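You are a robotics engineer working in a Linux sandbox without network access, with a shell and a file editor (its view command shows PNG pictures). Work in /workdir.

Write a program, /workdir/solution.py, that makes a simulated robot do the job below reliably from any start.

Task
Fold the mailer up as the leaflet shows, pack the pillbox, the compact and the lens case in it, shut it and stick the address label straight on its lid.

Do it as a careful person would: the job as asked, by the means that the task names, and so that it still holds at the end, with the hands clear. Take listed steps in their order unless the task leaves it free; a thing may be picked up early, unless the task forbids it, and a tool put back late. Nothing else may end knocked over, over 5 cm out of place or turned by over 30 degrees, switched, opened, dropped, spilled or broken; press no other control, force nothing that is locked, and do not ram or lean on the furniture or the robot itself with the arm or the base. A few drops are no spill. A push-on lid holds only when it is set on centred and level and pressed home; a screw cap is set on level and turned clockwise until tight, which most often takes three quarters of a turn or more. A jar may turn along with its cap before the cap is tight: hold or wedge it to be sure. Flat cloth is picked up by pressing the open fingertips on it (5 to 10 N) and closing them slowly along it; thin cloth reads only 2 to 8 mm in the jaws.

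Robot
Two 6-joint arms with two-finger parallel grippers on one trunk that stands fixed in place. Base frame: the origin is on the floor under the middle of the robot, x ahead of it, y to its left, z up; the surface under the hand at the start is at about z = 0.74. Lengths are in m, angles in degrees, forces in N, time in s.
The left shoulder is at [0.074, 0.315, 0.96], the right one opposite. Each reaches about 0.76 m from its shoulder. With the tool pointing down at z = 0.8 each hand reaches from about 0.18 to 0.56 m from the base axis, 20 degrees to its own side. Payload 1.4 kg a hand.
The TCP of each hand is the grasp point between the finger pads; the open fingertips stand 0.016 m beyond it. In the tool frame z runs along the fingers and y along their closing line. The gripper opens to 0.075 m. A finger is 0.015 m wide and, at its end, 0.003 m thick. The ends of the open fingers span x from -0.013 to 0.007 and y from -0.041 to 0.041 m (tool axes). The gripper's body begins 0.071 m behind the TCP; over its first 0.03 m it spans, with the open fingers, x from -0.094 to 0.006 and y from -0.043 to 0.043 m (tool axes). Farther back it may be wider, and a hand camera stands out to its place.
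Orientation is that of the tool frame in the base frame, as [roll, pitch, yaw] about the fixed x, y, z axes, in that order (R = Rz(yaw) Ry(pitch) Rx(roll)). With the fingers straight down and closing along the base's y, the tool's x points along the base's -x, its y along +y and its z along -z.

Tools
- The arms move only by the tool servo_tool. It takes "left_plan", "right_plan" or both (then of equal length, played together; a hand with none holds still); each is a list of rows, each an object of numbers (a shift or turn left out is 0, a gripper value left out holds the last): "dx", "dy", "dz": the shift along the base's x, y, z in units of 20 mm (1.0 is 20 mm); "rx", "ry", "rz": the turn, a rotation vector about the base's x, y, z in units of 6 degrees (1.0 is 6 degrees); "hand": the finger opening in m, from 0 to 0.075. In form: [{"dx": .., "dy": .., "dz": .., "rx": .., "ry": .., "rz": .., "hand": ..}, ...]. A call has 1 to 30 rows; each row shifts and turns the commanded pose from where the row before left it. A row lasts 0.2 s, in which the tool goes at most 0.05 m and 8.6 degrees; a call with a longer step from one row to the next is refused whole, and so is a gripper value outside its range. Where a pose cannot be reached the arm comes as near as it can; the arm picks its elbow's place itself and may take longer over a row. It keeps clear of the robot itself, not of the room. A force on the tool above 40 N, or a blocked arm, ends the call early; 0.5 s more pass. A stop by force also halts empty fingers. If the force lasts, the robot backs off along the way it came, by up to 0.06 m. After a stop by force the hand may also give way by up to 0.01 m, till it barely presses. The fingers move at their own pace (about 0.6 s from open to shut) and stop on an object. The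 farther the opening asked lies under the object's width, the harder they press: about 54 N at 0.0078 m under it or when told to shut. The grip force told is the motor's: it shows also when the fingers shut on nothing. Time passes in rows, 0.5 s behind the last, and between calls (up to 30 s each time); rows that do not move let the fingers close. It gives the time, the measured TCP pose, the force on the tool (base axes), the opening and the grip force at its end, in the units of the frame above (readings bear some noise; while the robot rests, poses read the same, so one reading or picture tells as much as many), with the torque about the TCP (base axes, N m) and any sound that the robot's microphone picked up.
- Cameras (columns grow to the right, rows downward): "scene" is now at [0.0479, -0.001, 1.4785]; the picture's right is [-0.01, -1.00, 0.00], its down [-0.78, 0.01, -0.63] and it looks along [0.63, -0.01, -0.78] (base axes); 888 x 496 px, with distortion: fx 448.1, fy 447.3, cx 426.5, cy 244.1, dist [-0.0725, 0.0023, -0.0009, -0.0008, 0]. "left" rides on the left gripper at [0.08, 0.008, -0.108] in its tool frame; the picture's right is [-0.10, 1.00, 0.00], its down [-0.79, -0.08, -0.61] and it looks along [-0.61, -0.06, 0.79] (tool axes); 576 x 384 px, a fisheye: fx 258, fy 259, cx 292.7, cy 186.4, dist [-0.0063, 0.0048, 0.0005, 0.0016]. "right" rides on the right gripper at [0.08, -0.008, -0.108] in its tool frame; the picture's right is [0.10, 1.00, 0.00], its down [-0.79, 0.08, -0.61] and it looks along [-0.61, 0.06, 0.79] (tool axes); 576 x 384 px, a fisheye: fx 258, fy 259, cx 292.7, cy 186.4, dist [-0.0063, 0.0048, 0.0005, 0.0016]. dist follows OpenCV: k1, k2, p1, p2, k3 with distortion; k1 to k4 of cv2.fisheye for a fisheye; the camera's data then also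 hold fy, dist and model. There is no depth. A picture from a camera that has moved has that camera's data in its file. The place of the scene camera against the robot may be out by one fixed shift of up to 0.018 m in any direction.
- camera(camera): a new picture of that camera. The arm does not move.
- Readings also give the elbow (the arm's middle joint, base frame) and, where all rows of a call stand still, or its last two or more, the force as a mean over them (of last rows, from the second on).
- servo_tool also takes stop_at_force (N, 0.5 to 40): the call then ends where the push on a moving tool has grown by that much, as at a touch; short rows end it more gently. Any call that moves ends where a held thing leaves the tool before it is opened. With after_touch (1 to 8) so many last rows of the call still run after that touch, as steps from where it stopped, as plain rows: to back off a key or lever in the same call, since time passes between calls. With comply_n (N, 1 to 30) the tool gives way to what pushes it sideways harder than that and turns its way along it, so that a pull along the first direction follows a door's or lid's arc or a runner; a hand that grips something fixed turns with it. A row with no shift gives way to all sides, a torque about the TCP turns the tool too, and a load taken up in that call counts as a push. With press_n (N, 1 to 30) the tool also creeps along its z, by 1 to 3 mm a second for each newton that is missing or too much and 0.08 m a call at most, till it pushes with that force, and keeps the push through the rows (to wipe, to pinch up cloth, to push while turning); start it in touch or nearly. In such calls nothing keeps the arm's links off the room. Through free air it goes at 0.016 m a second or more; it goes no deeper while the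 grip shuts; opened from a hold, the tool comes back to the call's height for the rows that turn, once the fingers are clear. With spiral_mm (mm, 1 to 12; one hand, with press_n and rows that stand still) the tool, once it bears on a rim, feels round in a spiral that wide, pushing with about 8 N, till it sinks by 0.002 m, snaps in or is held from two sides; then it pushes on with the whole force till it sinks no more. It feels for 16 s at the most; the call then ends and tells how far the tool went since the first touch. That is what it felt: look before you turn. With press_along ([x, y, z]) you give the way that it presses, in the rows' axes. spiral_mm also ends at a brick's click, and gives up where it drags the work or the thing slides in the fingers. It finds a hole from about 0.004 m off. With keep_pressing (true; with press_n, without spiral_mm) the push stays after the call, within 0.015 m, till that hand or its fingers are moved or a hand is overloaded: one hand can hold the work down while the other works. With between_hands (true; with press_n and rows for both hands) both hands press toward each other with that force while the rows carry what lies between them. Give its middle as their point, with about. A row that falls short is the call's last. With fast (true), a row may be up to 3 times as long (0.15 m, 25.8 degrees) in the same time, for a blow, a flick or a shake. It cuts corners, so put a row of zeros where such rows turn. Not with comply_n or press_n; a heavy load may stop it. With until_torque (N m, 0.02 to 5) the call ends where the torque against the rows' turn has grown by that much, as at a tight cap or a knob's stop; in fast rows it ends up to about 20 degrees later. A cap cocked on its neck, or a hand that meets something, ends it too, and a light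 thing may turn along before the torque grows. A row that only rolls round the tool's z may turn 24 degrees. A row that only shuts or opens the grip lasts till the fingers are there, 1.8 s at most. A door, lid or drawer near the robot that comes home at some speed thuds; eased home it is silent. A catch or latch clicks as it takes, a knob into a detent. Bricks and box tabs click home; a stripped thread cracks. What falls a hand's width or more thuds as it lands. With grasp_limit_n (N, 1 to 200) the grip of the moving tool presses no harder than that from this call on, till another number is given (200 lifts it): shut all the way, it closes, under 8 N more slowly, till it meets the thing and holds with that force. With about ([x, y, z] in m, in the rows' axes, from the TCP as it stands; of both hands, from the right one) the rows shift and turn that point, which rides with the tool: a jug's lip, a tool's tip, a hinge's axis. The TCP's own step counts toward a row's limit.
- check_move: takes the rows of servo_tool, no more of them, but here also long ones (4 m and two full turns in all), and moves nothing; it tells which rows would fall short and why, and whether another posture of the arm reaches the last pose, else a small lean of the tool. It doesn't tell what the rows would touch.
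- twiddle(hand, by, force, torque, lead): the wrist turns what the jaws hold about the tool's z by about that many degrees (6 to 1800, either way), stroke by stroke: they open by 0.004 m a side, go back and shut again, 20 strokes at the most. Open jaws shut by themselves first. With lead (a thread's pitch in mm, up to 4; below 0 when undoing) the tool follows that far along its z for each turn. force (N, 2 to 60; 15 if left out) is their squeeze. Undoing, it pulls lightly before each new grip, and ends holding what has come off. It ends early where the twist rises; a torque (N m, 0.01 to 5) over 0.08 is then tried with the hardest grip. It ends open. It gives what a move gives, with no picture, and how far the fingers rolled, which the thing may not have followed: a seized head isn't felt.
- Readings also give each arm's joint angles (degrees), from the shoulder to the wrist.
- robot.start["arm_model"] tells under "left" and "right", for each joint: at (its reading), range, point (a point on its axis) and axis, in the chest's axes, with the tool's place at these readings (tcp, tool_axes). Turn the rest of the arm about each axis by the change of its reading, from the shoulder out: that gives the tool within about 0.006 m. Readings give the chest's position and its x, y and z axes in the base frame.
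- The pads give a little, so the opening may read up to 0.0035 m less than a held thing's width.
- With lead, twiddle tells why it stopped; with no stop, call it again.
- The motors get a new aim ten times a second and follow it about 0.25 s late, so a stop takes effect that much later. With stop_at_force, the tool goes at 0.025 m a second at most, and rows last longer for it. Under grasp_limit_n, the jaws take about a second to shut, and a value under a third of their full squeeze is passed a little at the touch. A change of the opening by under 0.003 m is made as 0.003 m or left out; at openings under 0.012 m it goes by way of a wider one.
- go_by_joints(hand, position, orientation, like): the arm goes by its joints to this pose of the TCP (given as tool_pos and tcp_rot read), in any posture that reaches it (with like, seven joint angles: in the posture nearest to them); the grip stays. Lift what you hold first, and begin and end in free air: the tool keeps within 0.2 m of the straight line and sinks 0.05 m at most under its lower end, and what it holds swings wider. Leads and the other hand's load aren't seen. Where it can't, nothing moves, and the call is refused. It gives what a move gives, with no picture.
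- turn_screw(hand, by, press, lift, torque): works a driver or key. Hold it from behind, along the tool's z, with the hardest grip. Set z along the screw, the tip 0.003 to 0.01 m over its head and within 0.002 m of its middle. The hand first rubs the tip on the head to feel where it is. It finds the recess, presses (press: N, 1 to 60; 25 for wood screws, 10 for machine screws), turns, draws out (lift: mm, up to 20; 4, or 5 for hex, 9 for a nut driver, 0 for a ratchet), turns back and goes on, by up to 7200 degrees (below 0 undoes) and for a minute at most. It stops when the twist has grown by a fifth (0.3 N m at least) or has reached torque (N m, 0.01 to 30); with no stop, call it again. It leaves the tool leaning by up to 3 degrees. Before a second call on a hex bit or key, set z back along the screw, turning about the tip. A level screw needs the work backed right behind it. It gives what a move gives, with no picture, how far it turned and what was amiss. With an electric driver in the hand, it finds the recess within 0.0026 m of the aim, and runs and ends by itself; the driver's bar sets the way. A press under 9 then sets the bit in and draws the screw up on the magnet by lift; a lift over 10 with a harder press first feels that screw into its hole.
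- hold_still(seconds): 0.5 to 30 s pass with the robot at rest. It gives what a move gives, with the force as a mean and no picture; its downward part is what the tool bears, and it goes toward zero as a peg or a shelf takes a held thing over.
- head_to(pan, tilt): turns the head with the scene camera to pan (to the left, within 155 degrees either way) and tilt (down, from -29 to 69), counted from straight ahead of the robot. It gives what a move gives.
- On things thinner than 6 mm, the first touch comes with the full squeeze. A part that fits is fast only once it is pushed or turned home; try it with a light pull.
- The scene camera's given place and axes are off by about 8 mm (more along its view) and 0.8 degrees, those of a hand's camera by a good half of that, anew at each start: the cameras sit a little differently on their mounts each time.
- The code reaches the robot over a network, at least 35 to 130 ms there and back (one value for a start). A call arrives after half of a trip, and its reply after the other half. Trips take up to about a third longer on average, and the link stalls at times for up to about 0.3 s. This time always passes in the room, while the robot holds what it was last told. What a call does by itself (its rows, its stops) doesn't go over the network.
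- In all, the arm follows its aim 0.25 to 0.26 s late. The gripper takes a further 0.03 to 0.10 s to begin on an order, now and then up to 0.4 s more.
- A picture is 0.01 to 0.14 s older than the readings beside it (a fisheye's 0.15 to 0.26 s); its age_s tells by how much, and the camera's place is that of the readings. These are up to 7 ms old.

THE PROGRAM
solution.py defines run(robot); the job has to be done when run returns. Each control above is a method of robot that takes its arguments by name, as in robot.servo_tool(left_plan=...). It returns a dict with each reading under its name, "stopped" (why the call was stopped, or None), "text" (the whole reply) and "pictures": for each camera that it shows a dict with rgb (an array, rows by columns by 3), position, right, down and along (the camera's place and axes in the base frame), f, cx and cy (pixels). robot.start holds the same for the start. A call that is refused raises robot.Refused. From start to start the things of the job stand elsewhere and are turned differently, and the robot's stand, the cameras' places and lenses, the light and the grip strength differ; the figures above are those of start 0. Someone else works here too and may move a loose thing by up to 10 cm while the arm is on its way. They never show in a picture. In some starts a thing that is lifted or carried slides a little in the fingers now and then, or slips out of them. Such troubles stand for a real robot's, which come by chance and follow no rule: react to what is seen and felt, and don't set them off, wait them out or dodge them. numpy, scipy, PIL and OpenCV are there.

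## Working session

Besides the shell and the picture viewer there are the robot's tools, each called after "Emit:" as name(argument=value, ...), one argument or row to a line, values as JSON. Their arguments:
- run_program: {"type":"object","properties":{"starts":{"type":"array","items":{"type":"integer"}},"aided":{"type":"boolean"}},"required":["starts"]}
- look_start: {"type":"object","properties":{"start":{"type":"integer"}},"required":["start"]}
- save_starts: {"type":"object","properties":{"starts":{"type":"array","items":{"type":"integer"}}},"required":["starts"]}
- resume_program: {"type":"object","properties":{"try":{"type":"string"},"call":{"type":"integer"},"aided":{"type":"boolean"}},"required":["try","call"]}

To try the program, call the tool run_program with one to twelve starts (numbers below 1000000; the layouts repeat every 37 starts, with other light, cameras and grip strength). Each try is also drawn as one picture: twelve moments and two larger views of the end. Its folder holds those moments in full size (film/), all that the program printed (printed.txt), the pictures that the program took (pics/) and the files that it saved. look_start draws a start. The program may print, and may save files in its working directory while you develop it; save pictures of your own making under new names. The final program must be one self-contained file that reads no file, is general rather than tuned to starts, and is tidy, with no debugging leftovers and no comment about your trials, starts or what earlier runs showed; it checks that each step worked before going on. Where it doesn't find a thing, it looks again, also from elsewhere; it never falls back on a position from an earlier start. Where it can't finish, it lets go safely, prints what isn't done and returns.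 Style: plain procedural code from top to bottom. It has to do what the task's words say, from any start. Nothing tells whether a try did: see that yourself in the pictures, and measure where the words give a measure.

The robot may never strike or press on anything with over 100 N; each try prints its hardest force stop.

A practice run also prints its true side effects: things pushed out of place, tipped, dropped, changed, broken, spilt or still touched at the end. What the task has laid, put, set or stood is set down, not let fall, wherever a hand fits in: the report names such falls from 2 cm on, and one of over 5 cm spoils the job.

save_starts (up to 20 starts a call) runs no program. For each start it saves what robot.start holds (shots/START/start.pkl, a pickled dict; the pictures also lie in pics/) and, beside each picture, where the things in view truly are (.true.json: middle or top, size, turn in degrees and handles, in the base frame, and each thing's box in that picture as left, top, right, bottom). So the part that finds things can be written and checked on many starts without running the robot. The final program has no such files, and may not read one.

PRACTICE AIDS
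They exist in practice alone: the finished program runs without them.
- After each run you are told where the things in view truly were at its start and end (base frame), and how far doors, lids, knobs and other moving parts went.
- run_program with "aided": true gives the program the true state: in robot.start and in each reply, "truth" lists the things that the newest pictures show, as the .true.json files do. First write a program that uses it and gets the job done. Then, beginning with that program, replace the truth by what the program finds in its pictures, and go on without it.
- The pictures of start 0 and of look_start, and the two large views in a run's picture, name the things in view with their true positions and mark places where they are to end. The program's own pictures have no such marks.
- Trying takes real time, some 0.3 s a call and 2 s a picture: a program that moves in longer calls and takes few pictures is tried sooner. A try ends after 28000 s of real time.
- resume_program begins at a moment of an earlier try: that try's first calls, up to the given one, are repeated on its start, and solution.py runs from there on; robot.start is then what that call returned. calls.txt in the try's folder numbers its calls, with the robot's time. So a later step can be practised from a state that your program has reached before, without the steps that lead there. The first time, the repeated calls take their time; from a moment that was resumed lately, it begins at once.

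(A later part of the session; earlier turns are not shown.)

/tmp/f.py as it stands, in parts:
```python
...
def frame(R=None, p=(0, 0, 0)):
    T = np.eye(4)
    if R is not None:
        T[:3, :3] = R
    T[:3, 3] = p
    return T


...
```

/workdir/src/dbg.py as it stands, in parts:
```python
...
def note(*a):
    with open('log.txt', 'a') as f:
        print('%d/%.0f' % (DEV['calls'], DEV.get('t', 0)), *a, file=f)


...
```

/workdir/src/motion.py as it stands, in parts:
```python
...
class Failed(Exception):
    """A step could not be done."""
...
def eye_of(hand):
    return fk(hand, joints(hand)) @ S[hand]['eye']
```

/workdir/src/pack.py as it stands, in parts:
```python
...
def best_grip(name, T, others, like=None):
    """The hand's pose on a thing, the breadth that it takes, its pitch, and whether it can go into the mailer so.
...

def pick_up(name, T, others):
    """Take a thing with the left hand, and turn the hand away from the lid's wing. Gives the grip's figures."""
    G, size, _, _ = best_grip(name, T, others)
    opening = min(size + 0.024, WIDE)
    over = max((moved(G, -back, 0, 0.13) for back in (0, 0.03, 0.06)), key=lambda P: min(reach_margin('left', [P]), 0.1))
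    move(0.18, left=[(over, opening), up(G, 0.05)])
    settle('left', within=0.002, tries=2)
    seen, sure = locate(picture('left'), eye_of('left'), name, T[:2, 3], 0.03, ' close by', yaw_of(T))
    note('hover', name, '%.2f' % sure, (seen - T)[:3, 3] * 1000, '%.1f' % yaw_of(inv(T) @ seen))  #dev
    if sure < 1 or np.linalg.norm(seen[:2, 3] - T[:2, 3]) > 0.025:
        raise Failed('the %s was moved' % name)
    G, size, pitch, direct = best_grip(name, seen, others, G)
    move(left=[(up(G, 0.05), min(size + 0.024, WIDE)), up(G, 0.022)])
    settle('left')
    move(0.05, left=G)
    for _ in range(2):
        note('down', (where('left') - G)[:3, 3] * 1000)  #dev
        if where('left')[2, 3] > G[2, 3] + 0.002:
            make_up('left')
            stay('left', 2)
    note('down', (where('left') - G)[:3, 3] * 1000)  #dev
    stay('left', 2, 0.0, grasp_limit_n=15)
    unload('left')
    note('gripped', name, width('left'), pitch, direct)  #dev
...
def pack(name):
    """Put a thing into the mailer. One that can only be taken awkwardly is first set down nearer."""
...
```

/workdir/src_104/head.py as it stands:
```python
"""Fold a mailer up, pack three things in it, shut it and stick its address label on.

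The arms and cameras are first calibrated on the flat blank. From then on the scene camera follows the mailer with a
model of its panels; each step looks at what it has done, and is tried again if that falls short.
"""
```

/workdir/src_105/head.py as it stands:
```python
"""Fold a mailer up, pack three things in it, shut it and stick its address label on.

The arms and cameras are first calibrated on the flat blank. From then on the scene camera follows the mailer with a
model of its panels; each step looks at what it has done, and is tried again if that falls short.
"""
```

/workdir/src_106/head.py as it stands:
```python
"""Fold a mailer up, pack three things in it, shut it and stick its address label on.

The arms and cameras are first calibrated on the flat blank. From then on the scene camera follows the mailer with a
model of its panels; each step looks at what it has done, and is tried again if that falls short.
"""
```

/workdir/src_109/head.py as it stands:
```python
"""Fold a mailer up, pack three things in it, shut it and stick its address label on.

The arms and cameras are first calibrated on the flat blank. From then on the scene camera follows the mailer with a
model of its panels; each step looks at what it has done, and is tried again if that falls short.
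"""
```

```bash
cd /workdir; cat src/things.py; cat src/look.py; ls runs | tail -20
```

```text
def disc(x, r):
    return [(x + r * math.cos(a), r * math.sin(a)) for a in np.arange(24) * math.pi / 12]


def oblong(x, length, width):
    return [(x + i * length / 2, j * width / 2) for i, j in ((1, 1), (-1, 1), (-1, -1), (1, -1))]


def tints(view):
    """How much each pixel has of each tint; the view's colours are shares of the table's."""
    r, g, b, ink = np.moveaxis(view + np.float32((0.03, 0.03, 0.03, 0)), -1, 0)
    pale, deep = np.clip((b / r - 1.45) / 0.25, 0, 1), np.clip((b / r - 1.65) / 0.3, 0, 1)
    return {'pink': np.clip((np.minimum(r, b) / g - 1) / 0.6, 0, 1),
            'green': np.clip((g / np.maximum(r, 0.78 * b) - 1.03) / 0.4, 0, 1),
            'teal': np.clip((g / r - 1.3) / 0.5, 0, 1) * np.clip((g / b - 0.7) / 0.15, 0, 1),
            'blue': deep * b / 1.7,
            'slate': deep * np.minimum(b / 0.7, 1),
            'pale': pale * np.minimum(b / 1.3, 1),
            'ink': pale * np.minimum(ink / 0.1, 2),
            'white': np.minimum(b, 2 * r) / 1.5,
            'cool': np.clip(b / r, 1.35, 2)}


# For each thing: the height of its top, and how far either way it may be turned.
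STANDS = {'pillbox': (0.018, 90), 'compact': (0.017, 0), 'lens case': (0.017, 180), 'board': (0.01, 90), 'label': (0.075, 90)}
TWO_CAPS = [('green', disc(0.016, 0.0135), 0.009, 1), ('white', disc(-0.016, 0.0135), 0.012, 0.5)]
# How things look: the least score to trust, and the parts of the top, each as (tint, outline, how far down the tint
# goes, how much it counts against the part when seen beside it).
LOOKS = {'pillbox': (0.72, [('blue', oblong(0, 0.098, 0.032), 0.018, 0.5)]),
         'pillbox close by': (0.35, [('pale', oblong(0, 0.098, 0.032), 0.018, 0.3), ('ink', oblong(0, 0.094, 0.01), 0, 1)]),
         'pillbox in the mailer': (0.15, [('slate', oblong(0, 0.098, 0.032), 0.018, 1)]),
         'compact': (0.22, [('pink', disc(0, 0.027), 0.015, 1)]),
         'compact in the mailer': (0.09, [('pink', disc(0, 0.027), 0.015, 1)]),
         'lens case': (0.45, TWO_CAPS),
         'lens case close by': (0.3, TWO_CAPS),
         'lens case in the mailer': (0.3, [('teal', *TWO_CAPS[0][1:]), TWO_CAPS[1]]),
         'board': (0.35, [('slate', oblong(0, 0.126, 0.246), 0, 0.5)]),
         'label': (0.35, [('white', oblong(0, 0.09, 0.06), 0, 1), ('slate', oblong(0.072, 0.045, 0.11), 0, 0)]),
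         'label on the lid': (0.06, [('cool', oblong(0, 0.09, 0.06), 0, 1), ('ink', oblong(0, 0.08, 0.05), 0, 1)])}


def plan_view(pic, C, x, y, z):
    """The picture laid on the level z over the grid of x and y: its colours in shares of the table's, and its thin dark strokes."""
    grid = np.stack(np.broadcast_arrays(x[:, None], y, z), -1)
    rgb = pic['rgb'].astype(np.float32)
    r, g, b = np.moveaxis(rgb, -1, 0) + 1
    wood = (r > 1.12 * g) & (g > 1.25 * b) & (r > 0.35 * np.percentile(r, 95))
    table = np.median(rgb[wood], 0) if wood.mean() > 0.03 else np.percentile(r, 70) * np.array([1, 0.78, 0.52])
    level = cv2.GaussianBlur(g + b, (0, 0), 0.6)
    ink = cv2.GaussianBlur(1 - level / cv2.morphologyEx(level, cv2.MORPH_CLOSE, np.ones((5, 5))), (0, 0), 0.8)
    return sample(np.dstack([rgb / table, ink]).astype(np.float32), project(pic, C, grid))


def match(pic, C, parts, z, middle, reach, step, turns):
    """The pose within reach of middle at which the parts of a top, on the level z, fit best, and its score."""
    half = int((max(np.linalg.norm(part[1], axis=1).max() for part in parts) + 0.03) / step)
    line = np.arange(-half - int(reach / step), half + int(reach / step) + 1) * step
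    tint = tints(plan_view(pic, C, middle[0] + line, middle[1] + line, z))
    slant = np.clip((C[:2, 3] - middle) / (C[2, 3] - z), -2, 2)

    def area(points):
        corners = cv2.convexHull(np.round((points[:, ::-1] / step + half) * 16).astype(np.int32))
        return cv2.fillPoly(np.zeros((2 * half + 1,) * 2, np.uint8), [corners], 255, cv2.LINE_AA, 4).astype(np.float32)

    def mean(colour, mask):
        return cv2.matchTemplate(tint[colour], mask / mask.sum(), cv2.TM_CCORR)

    best = (None, -9)
    for turn in turns:
        R, score = rz(math.radians(turn)), 1
        for colour, outline, depth, against in parts:
            top = np.array(outline) @ R[:2, :2].T
            whole = np.r_[top, top + depth * slant]
            beside = np.maximum(*(mean(colour, area(np.r_[whole, whole + side * R[:2, 1]]) - area(whole))
                                  for side in (0.006, -0.006)))
            within = 0.85 * mean(colour, area(top)) + 0.15 * mean(colour, area(whole))
            score = score * np.maximum(within - against * beside, 0) ** (1 / len(parts))
        i, j = np.unravel_index(score.argmax(), score.shape)
        if score[i, j] > best[1]:
            best = frame(R, (middle[0] + line[half + i], middle[1] + line[half + j], z)), float(score[i, j])
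    return best


def find(pic, C, name, base, middle, reach, how='', yaw=None):
    """Pose of the top of a thing that stands on the level base, and how sure that is (1 is sure enough).
    With a yaw, the thing is known to be turned about so."""
    (height, turn), (least, parts) = STANDS[name], LOOKS.get(name + how, LOOKS[name])
    turns = np.arange(-turn, turn + 1, 6) if yaw is None or not turn else yaw + np.arange(-6, 7, 6)
    T, _ = match(pic, C, parts, base + height, middle, reach, 0.003, turns)
    turns = yaw_of(T) + (np.arange(-6, 6.1, 0.5) if turn else np.zeros(1))
    T, score = match(pic, C, parts, base + height, T[:2, 3], 0.008, 0.001, turns)
    return T, score / least


def outside(points, T, length, breadth):
    """How far the nearest of the points is from an oblong; below 0 if inside."""
    d = np.abs(apply(inv(T), points)[..., :2]) - (length / 2, breadth / 2)
    return np.min(np.linalg.norm(np.maximum(d, 0), axis=-1) + np.minimum(d.max(-1), 0))


def locate(pic, C, name, middle, reach, how='', yaw=None):
    """Find a thing; a small one may stand on the board or on the table."""
    if name not in ('board', 'label'):
        T, sure = find(pic, C, name, TABLE + STANDS['board'][0], middle, reach, how, yaw)
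        if outside(T[:3, 3], S['board'], 0.13, 0.25) < 0:
            return T, sure
        middle, reach = T[:2, 3], 0.02
    return find(pic, C, name, TABLE, middle, reach, how, yaw)


FLOOR = TABLE + CARD / 2
SURVEY = (((0.0, 0.03, 0.08), 150, 10, 0), ((-0.03, 0.02, 0.07), 80, 13, -21), ((0.02, 0.0, 0.07), 130, 35, 0),
          ((-0.06, -0.03, 0.07), 220, 5, 14), ((0.03, 0.07, 0.07), 180, 0, 25), ((-0.07, 0.03, 0.08), 130, -3, -9),
          ((0.0, 0.06, 0.09), 200, 30, 25))


def mirror(hand, T):
    """What is a pose for the left hand, as the same pose for this hand on its own side."""
    m = np.array([1, SIDE[hand], 1, 1])
    return T * m * m[:, None]


def find_blank():
    """A scene picture, and the flat blank's pose in that camera's axes."""
    for tilt in (56, 50, 63):
        S['reply'] = S['robot'].head_to(pan=0, tilt=tilt)
        pic = picture('scene')
        C = cam_pose(pic)
        maps = edge_maps(pic, arms_in(pic, C))
        B = search_card(pic, C, maps, frame(None, (0.44, -0.04, FLOOR)), {}, 0.3, 88)
        X, count = fit_blank(pic, inv(C) @ fit_card(pic, C, maps, B, {}, {})[0], (8, 6, 4, 3, 3))
        note('blank', count, (C @ X)[:3, 3] * 1000, yaw_of(C @ X))  #dev
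        if count > 300:
            return pic, X
    raise Failed('the flat mailer is not to be seen')


def survey(hand, B):
    """Pictures of the blank from this hand in several postures."""
    base = np.array([0.06, 0.3 * SIDE[hand], FLOOR])
    middle = base + unit(B[:3, 3] - base) * min(np.linalg.norm(B[:3, 3] - base), 0.49)
    above = moved(mirror(hand, pose((-0.04, 0.08, 0.15), 150)), *middle)
    move(0.2, **{hand: (above, WIDE)})
    views = []
    for key in SURVEY:
        T = moved(mirror(hand, pose(*key)), *middle)
        if reach_margin(hand, [blend(wanted(hand), T, s) for s in (0.25, 0.5, 0.75, 1)]) > 0.05:
            move(rest=2, **{hand: T})
            settle(hand, within=0.002, tries=1)
            views.append(dict(hand=hand, pic=picture(hand), q=motor_angles(hand), way=S[hand]['way'].copy()))
    move(0.2, **{hand: above})
    park(hand)
    return views


def fit_views(views, B):
    """Find the blank in the hands' pictures and calibrate the arms on them."""
    tips = {}
    for hand in SIDE:
        found = [(v['pic'], t) for v in views if v['hand'] == hand for t in [find_tips(v['pic'])] if t is not None]
        if found:
            tips[hand] = found[0][0], np.median([t for _, t in found], 0)
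    starts = [planar(x, y) for x in (0, -0.018, 0.018) for y in (0, -0.018, 0.018)]
    for _ in range(3):
        for v in views:
            H = S[v['hand']]
            X = inv(fk(v['hand'], v['q'] + H['offset'] - H['play'] * v['way']) @ H['eye']) @ B
            v['X'], v['count'] = max((fit_blank(v['pic'], X @ start) for start in starts), key=lambda fit: fit[1])
        good = [v for v in views if v['count'] > 110]
        B, misfit = calibrate(good, tips, B)
        starts = starts[:1]
        note('calibrated', [int(v['count']) for v in views], '%.2f' % misfit, B[:3, 3] * 1000, yaw_of(B))  #dev
    return B, misfit < 1.6 and all(sum(v['hand'] == hand for v in good) > 3 and hand in tips for hand in SIDE)


def get_bearings():
    """Find the blank, and on it learn where the hands and all cameras truly are."""
    park('left', 'right')
    pic, X = find_blank()
    for _ in range(3):
        before = cam_pose(pic) @ X
        B = up(planar(*before[:2, 3], yaw_of(before)), FLOOR)
        views = survey('left', B) + survey('right', B)
        pic, X = find_blank()
        shift = inv(before) @ cam_pose(pic) @ X
        if np.linalg.norm(shift[:2, 3]) > 0.004 or abs(yaw_of(shift)) > 1:
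            continue
        B, good = fit_views(views, B)
        if good:
            S.update(box=B, scene=B @ inv(X), angles={})
            calibrated()  #dev
            return
    raise Failed('the arms could not be calibrated on the blank')


def sight(guesses, free, wide=False):
    """From a new scene picture: the mailer's pose, its angles after the likeliest guess, and how well they fit."""
    pic, C = picture('scene'), S['scene']
    maps = edge_maps(pic, arms_in(pic, C))
    fits = []
    for guess in guesses:
        angles = {**S['angles'], **guess}
        near = fit_card(pic, C, maps, S['box'], angles, free)
        rough = search_card(pic, C, maps, S['box'], angles, *((0.3, 88) if wide else (0.12, 32)))
        far = fit_card(pic, C, maps, rough, angles, free)
        fits.append(far if far[2] > max(near[2] + 0.06, 0.32) else near)
    best = max(fits, key=lambda fit: fit[2])
    looked(*best[:2], free, best[2], [fit[2] for fit in fits])  #dev
    return best


def look(*guesses, free=None, wide=False):
    """Update the mailer's pose, and those of its angles that are free within a range."""
    for wide in (wide, True):
        B, angles, fit = sight(guesses or [{}], free or {}, wide)
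        if fit > 0.22:
            S.update(box=B, angles=angles)
            return
    raise Failed('the mailer is not to be seen')


def has_moved():
    """Whether the mailer is plainly seen to lie elsewhere than it did; the arms may hide much of it."""
    B, _, fit = sight([{}], {})
    off = inv(S['box']) @ B
    if fit > 0.32 and (np.linalg.norm(off[:2, 3]) > 0.006 or abs(yaw_of(off)) > 2.5):
        S['box'] = B
        return True
    return False


def spot(hand, *names):
    """Find things on the hand's side of the table with the scene camera, or else with that hand's camera."""
    names = list(names)
    for y in (None, 0.38, 0.2):
        if y is not None:
            move(0.18, **{hand: (mirror(hand, pose((0.33, y, 0.93), 180, 38)), WIDE)})
        pic, C = (picture('scene'), S['scene']) if y is None else (picture(hand), eye_of(hand))
        for name in names[:]:
            middle, reach = ((0.46, 0.22), 0.4) if name in PACKING else ((0.46, 0.38 * SIDE[hand]), 0.3)
            T, sure = locate(pic, C, name, middle, reach, '' if y is None else ' close by')
            spotted(name, T, sure)  #dev
            if sure > 1:
                S[name] = T
                names.remove(name)
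            elif name == 'board':
                break
        if not names:
            return
    raise Failed('the %s is not to be seen' % names[0])


def find_stands():
    spot('left', 'board')
    spot('right', 'label')
    park('left', 'right')
110_start1130
110_start1132
110_start1149
110_start1158
110_start1159
110_start1162
110_start1165
111_start1123
111_start1124
111_start1130
112_start1123
113_start1123
114_start1123
115_start1123
116_start1111
116_start1122
116_start1137
116_start1140
116_start1143
116_start1174
```

```bash
cd /workdir; grep -n "trip" src/*.py dev/build.py; tail -5 solution.py; cat dev/build.py; grep -n "hover\|gripped\|down" runs/116_start1137/log.txt runs/116_start1174/log.txt | head -80
```

```text
src/dbg.py:102:        if l.strip() and not l.startswith(('left_', 'right_', 't:', 'chest', 'head')) and 'joints allow' not in l and 'stops so far' not in l:
src/erect.py:291:    if DEV.pop('trip', None): raise Failed('test')  #dev
src/erect.py:407:    """The jaws astride the double side wall; the gripper's body bears on the strip along its top, and a twist
src/erect.py:408:    about that strip takes the inner wall's foot outward."""
src/erect.py:410:    strip = frame(None, (0, 0.0845, WALL))
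src/erect.py:411:    T = strip @ frame(rx(0.06 * twist)) @ inv(strip) @ T
src/erect.py:469:    """Press on the strip until the tabs have clicked into the floor, then press them right home."""
dev/build.py:5:    text=open('/workdir/src/head.py').read()+''.join(l for l in text.splitlines(True) if not l.rstrip().endswith('#dev'))
            note('NEAR FEEDER', min(best))

DEV['peek']=False

DEV['trip']=True
import sys,re,py_compile
ORDER=['kin','cam','model','tips','motion','flat','card','things','look','erect','pack','shut','label','main']
text=''.join(open(f'/workdir/src/{f}.py').read() for f in ORDER)
if 'final' in sys.argv:
    text=open('/workdir/src/head.py').read()+''.join(l for l in text.splitlines(True) if not l.rstrip().endswith('#dev'))
    for a,b in (("    pic = S['robot'].camera(camera=camera)['pictures'][camera]\n    return pic\n","    return S['robot'].camera(camera=camera)['pictures'][camera]\n"),
                ("    best = max(fits, key=lambda fit: fit[2])\n    return best\n","    return max(fits, key=lambda fit: fit[2])\n"),
                ("except (Failed, S['robot'].Refused) as trouble:","except (Failed, S['robot'].Refused):")):
        assert text.count(a)==1,a
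        text=text.replace(a,b)
else:
    text+=open('/workdir/src/dbg.py').read()
    for a in sys.argv[1:]:
        text+='\n'+a+'\n'
open('/workdir/solution.py','w').write(text)
py_compile.compile('/workdir/solution.py',doraise=True)
print(len(text.splitlines()),'lines')
runs/116_start1137/log.txt:158:444/842 hover pillbox 2.13 [-3.  2.  0.] 1.0
runs/116_start1137/log.txt:159:450/850 down [-4.2 -0.2 -1.4]
runs/116_start1137/log.txt:160:450/850 down [-4.2 -0.2 -1.4]
runs/116_start1137/log.txt:161:450/850 down [-4.2 -0.2 -1.4]
runs/116_start1137/log.txt:162:451/852 gripped pillbox 0.0315 26 True
runs/116_start1137/log.txt:173:478/899 hover compact 2.34 [ 8. -1.  0.] 0.0
runs/116_start1137/log.txt:174:484/906 down [ 0.6 -0.7  2. ]
runs/116_start1137/log.txt:175:485/907 down [ 1.1 -0.7  1.8]
runs/116_start1137/log.txt:176:485/907 down [ 1.1 -0.7  1.8]
runs/116_start1137/log.txt:177:486/910 gripped compact 0.0545 26 True
runs/116_start1137/log.txt:186:513/951 hover lens case 2.16 [14. -5.  0.] -3.5
runs/116_start1137/log.txt:187:519/959 down [-0.9  0.4  6.3]
runs/116_start1137/log.txt:188:520/960 down [ 3.1 -1.   6.8]
runs/116_start1137/log.txt:189:521/961 down [ 3.1 -1.2  6.5]
runs/116_start1137/log.txt:190:522/966 gripped lens case 0.0008 42 False
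runs/116_start1137/log.txt:196:543/993 hover lens case 1.58 [17. -3.  0.] -11.0
runs/116_start1137/log.txt:197:549/1001 down [1.2 0.8 5.7]
runs/116_start1137/log.txt:198:550/1002 down [5.5 1.1 5.8]
runs/116_start1137/log.txt:199:551/1003 down [6.1 1.1 5. ]
runs/116_start1137/log.txt:200:552/1007 gripped lens case 0.0238 42 False
runs/116_start1137/log.txt:206:573/1034 hover lens case 2.15 [9. 3. 0.] -3.0
runs/116_start1137/log.txt:207:579/1041 down [0.3 0.4 6.1]
runs/116_start1137/log.txt:208:580/1042 down [0.6 0.5 3.2]
runs/116_start1137/log.txt:209:581/1043 down [2.1 0.4 3.6]
runs/116_start1137/log.txt:210:582/1045 gripped lens case 0.062 42 False
runs/116_start1137/log.txt:214:598/1071 hover lens case 3.35 [-2.  0.  0.] 3.0
runs/116_start1137/log.txt:215:600/1075 down [1.7 0.  1.8]
runs/116_start1137/log.txt:216:600/1075 down [1.7 0.  1.8]
runs/116_start1137/log.txt:217:600/1075 down [1.7 0.  1.8]
runs/116_start1137/log.txt:218:601/1077 gripped lens case 0.0293 26 True
runs/116_start1137/log.txt:282:737/1316 hover label 1.43 [0. 1. 0.] -4.0 err [-16.2  -3.2] -4
runs/116_start1174/log.txt:163:468/882 hover pillbox 2.04 [-3.  1.  0.] -0.5
runs/116_start1174/log.txt:164:472/887 down [0.  0.1 0.1]
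runs/116_start1174/log.txt:165:472/887 down [0.  0.1 0.1]
runs/116_start1174/log.txt:166:472/887 down [0.  0.1 0.1]
runs/116_start1174/log.txt:167:473/890 gripped pillbox 0.0316 26 True
runs/116_start1174/log.txt:177:498/934 hover compact 2.25 [ 8. -1.  0.] 0.0
runs/116_start1174/log.txt:178:504/941 down [ 2.5 -1.   5.3]
runs/116_start1174/log.txt:179:505/942 down [ 2.2 -1.   1.7]
runs/116_start1174/log.txt:180:505/942 down [ 2.2 -1.   1.7]
runs/116_start1174/log.txt:181:506/944 gripped compact 0.0547 26 True
runs/116_start1174/log.txt:191:533/986 hover lens case 1.82 [11. -9.  0.] -4.5
runs/116_start1174/log.txt:192:539/993 down [2.1 0.4 7.1]
runs/116_start1174/log.txt:193:540/994 down [2.3 0.1 6.8]
runs/116_start1174/log.txt:194:541/995 down [ 4.3 -0.6  7.3]
runs/116_start1174/log.txt:195:542/1000 gripped lens case 0.0248 42 False
runs/116_start1174/log.txt:201:563/1027 hover lens case 1.79 [11. -8.  0.] -5.5
runs/116_start1174/log.txt:202:569/1034 down [ 1.8 -0.3  7.3]
runs/116_start1174/log.txt:203:570/1035 down [ 1.9 -0.3  7. ]
runs/116_start1174/log.txt:204:571/1036 down [ 1.9 -0.   6.9]
runs/116_start1174/log.txt:205:572/1041 gripped lens case 0.0239 42 False
runs/116_start1174/log.txt:211:593/1068 hover lens case 1.62 [13. -3.  0.] -8.5
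runs/116_start1174/log.txt:217:614/1095 hover lens case 1.83 [ 3. -3.  0.] -12.0
runs/116_start1174/log.txt:218:620/1103 down [ 1.4 -0.3  6.4]
runs/116_start1174/log.txt:219:621/1104 down [ 4.  -0.3  6.5]
runs/116_start1174/log.txt:220:622/1105 down [ 7.8 -0.   6.1]
runs/116_start1174/log.txt:221:623/1107 gripped lens case 0.0599 42 False
runs/116_start1174/log.txt:226:643/1137 hover lens case 1.27 [10. -3.  0.] 6.0
runs/116_start1174/log.txt:232:664/1164 hover lens case 1.57 [14. -3.  0.] -4.5
```

```bash
cd /workdir; grep -H "gripped" runs/*/log.txt | awk '$(NF-1)>32' | sed 's/runs\///; s/\/log.txt//' | tail -60
```

```text
041_start0:511   pic 8 right gripped | 
061_start0:759 gripped left at [-16.  440.   11.6] off [-2.5  1.1 -2.3] rot [0.3 0.5 0. ] bias [0. 0. 0. 0. 0. 0.] g 0.0315
061_start0:794 gripped left at [ 54.3 399.4  16.4] off [0.5 1.3 2.5] rot [-0.4 -0.2  0.2] bias [0. 0. 0. 0. 0. 0.] g 0.0548
061_start0:822 gripped left at [109.4 359.7  11.7] off [-7.4  0.1 -2.2] rot [ 0.1  0.5 -0.4] bias [0. 0. 0. 0. 0. 0.] g 0.0293
062_start0:864 gripped right at [ 53.5 -28.9 198.9] off [-3.  -0.5 -3.9] rot [-0.1  0.8 -0.1] bias [0. 0. 0. 0. 0. 0.] g 0.002
062_start0:905 gripped left at [ 57.5  27.9 207.4] off [ 1.  -0.6  4.6] rot [-0.  -0.   0.2] bias [0. 0. 0. 0. 0. 0.] g 0.002
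083_start54:455/804 gripped pillbox 0.0317 38 False
086_start128:443/804 gripped pillbox 0.0317 38 False
105_start165:501/872 gripped pillbox 0.0316 38 False
116_start1137:522/966 gripped lens case 0.0008 42 False
116_start1137:552/1007 gripped lens case 0.0238 42 False
116_start1137:582/1045 gripped lens case 0.062 42 False
116_start1174:542/1000 gripped lens case 0.0248 42 False
116_start1174:572/1041 gripped lens case 0.0239 42 False
116_start1174:623/1107 gripped lens case 0.0599 42 False
```

```bash
cd /workdir; python3 - <<'E'
p='src/pack.py'
s=open(p).read()
old="""        raise Failed('the %s was moved' % name)
    G, size, pitch, direct = best_grip(name, seen, others, G)
"""
new="""        raise Failed('the %s was moved' % name)
    if pitch > 38:
        seen = in_line(T, seen[:3, 3])
        note('in line', (seen - T)[:3, 3] * 1000)  #dev
    G, size, pitch, direct = best_grip(name, seen, others, G)
"""
assert s.count(old)==1
s=s.replace(old,new)
s=s.replace("    G, size, _, _ = best_grip(name, T, others)\n","    G, size, pitch, _ = best_grip(name, T, others)\n")
old="""def pick_up(name, T, others):
"""
new="""def in_line(T, point):
    \"\"\"A pose brought onto the left camera's line of sight to a point. A flat view tells a thing's bearing well,
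    but not how far away it is or how it is turned.\"\"\"
    ray = eye_of('left')[:3, 3] - point
    return frame(T[:3, :3], point + ray * max((T[:2, 3] - point[:2]) @ ray[:2], 0) / (ray[:2] @ ray[:2]))


def pick_up(name, T, others):
"""
s=s.replace(old,new)
open(p,'w').write(s)
E
python3 dev/build.py "DEV['stop']='folding the left wing in'" "DEV['peek']=False"; cat src/main.py
```

```text
2312 lines


def back_off(hand):
    """Open the hand and take it up and away; where the robot's body or the other arm is in the way, first aside."""
    for aside in ((0, 0, 0), (0.03, 0, 0.015), (0, 0.03 * SIDE[hand], 0.015)):
        relax(hand, min(width(hand) + 0.02, WIDE))
        T = moved(wanted(hand), *aside)
        rise = np.clip(0.95 - T[2, 3], 0.04, 0.11)
        ways = [up(T, rise), moved(T, -0.03, 0, rise), T @ frame(None, (0, 0, -rise))]
        with contextlib.suppress(Failed):
            move(0.18, 0, **{hand: T})
            move(0.08, **{hand: max(ways, key=lambda way: min(reach_margin(hand, [blend(T, way, 0.5), way]), 0.02))})
            aim_at(hand, wanted(hand))
            return park(hand)
    raise Failed('the %s hand is stuck' % hand)


def retreat():
    """Let go safely of whatever is held, and bring both hands back, the higher one first."""
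    hands = sorted(SIDE, key=lambda hand: -where(hand)[2, 3])
    moves = [set_aside] * (S.get('load') is not None) + [partial(back_off, hand) for hand in hands]
    for _ in range(2):
        for act in moves[:]:
            with contextlib.suppress(Failed, S['robot'].Refused):
                act()
                moves.remove(act)


def attempt(step, free=None, tries=5):
    """Do a step. Where it fails, stand back, look at how the mailer and its free flaps are now, and try again."""
    for left in range(tries, 0, -1):
        try:
            return step()
        except (Failed, S['robot'].Refused) as trouble:
            note('TROUBLE', trouble)  #dev
            peek('trouble')  #dev
            retreat()
            if left == 1:
                raise
            if free is not None:
                look(free=free)


def job():
    """The steps in their order: what each is, how it is done, and which flaps it may leave anywhere within a range."""
    walls = {'front': (-3, 115), 'back': (-3, 95)}
    steps = [('finding the blank', get_bearings, None), ('finding the board and the feeder', find_stands, {}),
             ('laying the blank square', lay_square, {}), ('raising the back wall', fold_back, walls),
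             ('raising the front wall', fold_front, walls)]
    for hand in ('right', 'left'):
        name = hand + ' inner'
        steps.append(('lifting the %s side' % hand, partial(pry_up, hand, INNER, name, 32), {name: (-3, 75)}))
    for hand in ('left', 'right'):
        ears = {'%s %s ear' % (hand, wall): (-60, 120) for wall in walls}
        steps.append(('folding the %s ears in' % hand, partial(fold_ears, hand), {**walls, **ears}))
    for hand, step in (('right', fold_first_side), ('left', fold_second_side)):
        side = {hand + ' outer': (-3, 93), hand + ' inner': (0, 100)}
        steps.append(('locking the %s side wall' % hand, partial(lock_side, hand, step), {**side, **walls}))
    steps += [('packing the ' + name, partial(pack, name), {}) for name in PACKING]
    lid = {'lid': (-15, 93), 'tuck': (-20, 100)}
    steps += [('folding the %s wing in' % hand, partial(fold_wing, hand), lid) for hand in SIDE]
    return steps + [('shutting the lid', shut, lid), ('sticking the label on', stick_label, {})]


def run(robot):
    begin(robot)
    steps = job()
    steps = resume(robot, steps)  #dev
    for k, (name, step, free) in enumerate(steps):
        checkpoint(name)  #dev
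        try:
            attempt(step, free)
        except (Failed, robot.Refused) as trouble:
            print('Stopped at %s: %s.' % (name, trouble))
            print('Not done: %s.' % ', '.join(name for name, _, _ in steps[k:]))
            finish()  #dev
            return
    finish()  #dev
    print('The mailer is packed, shut and labelled.')
```

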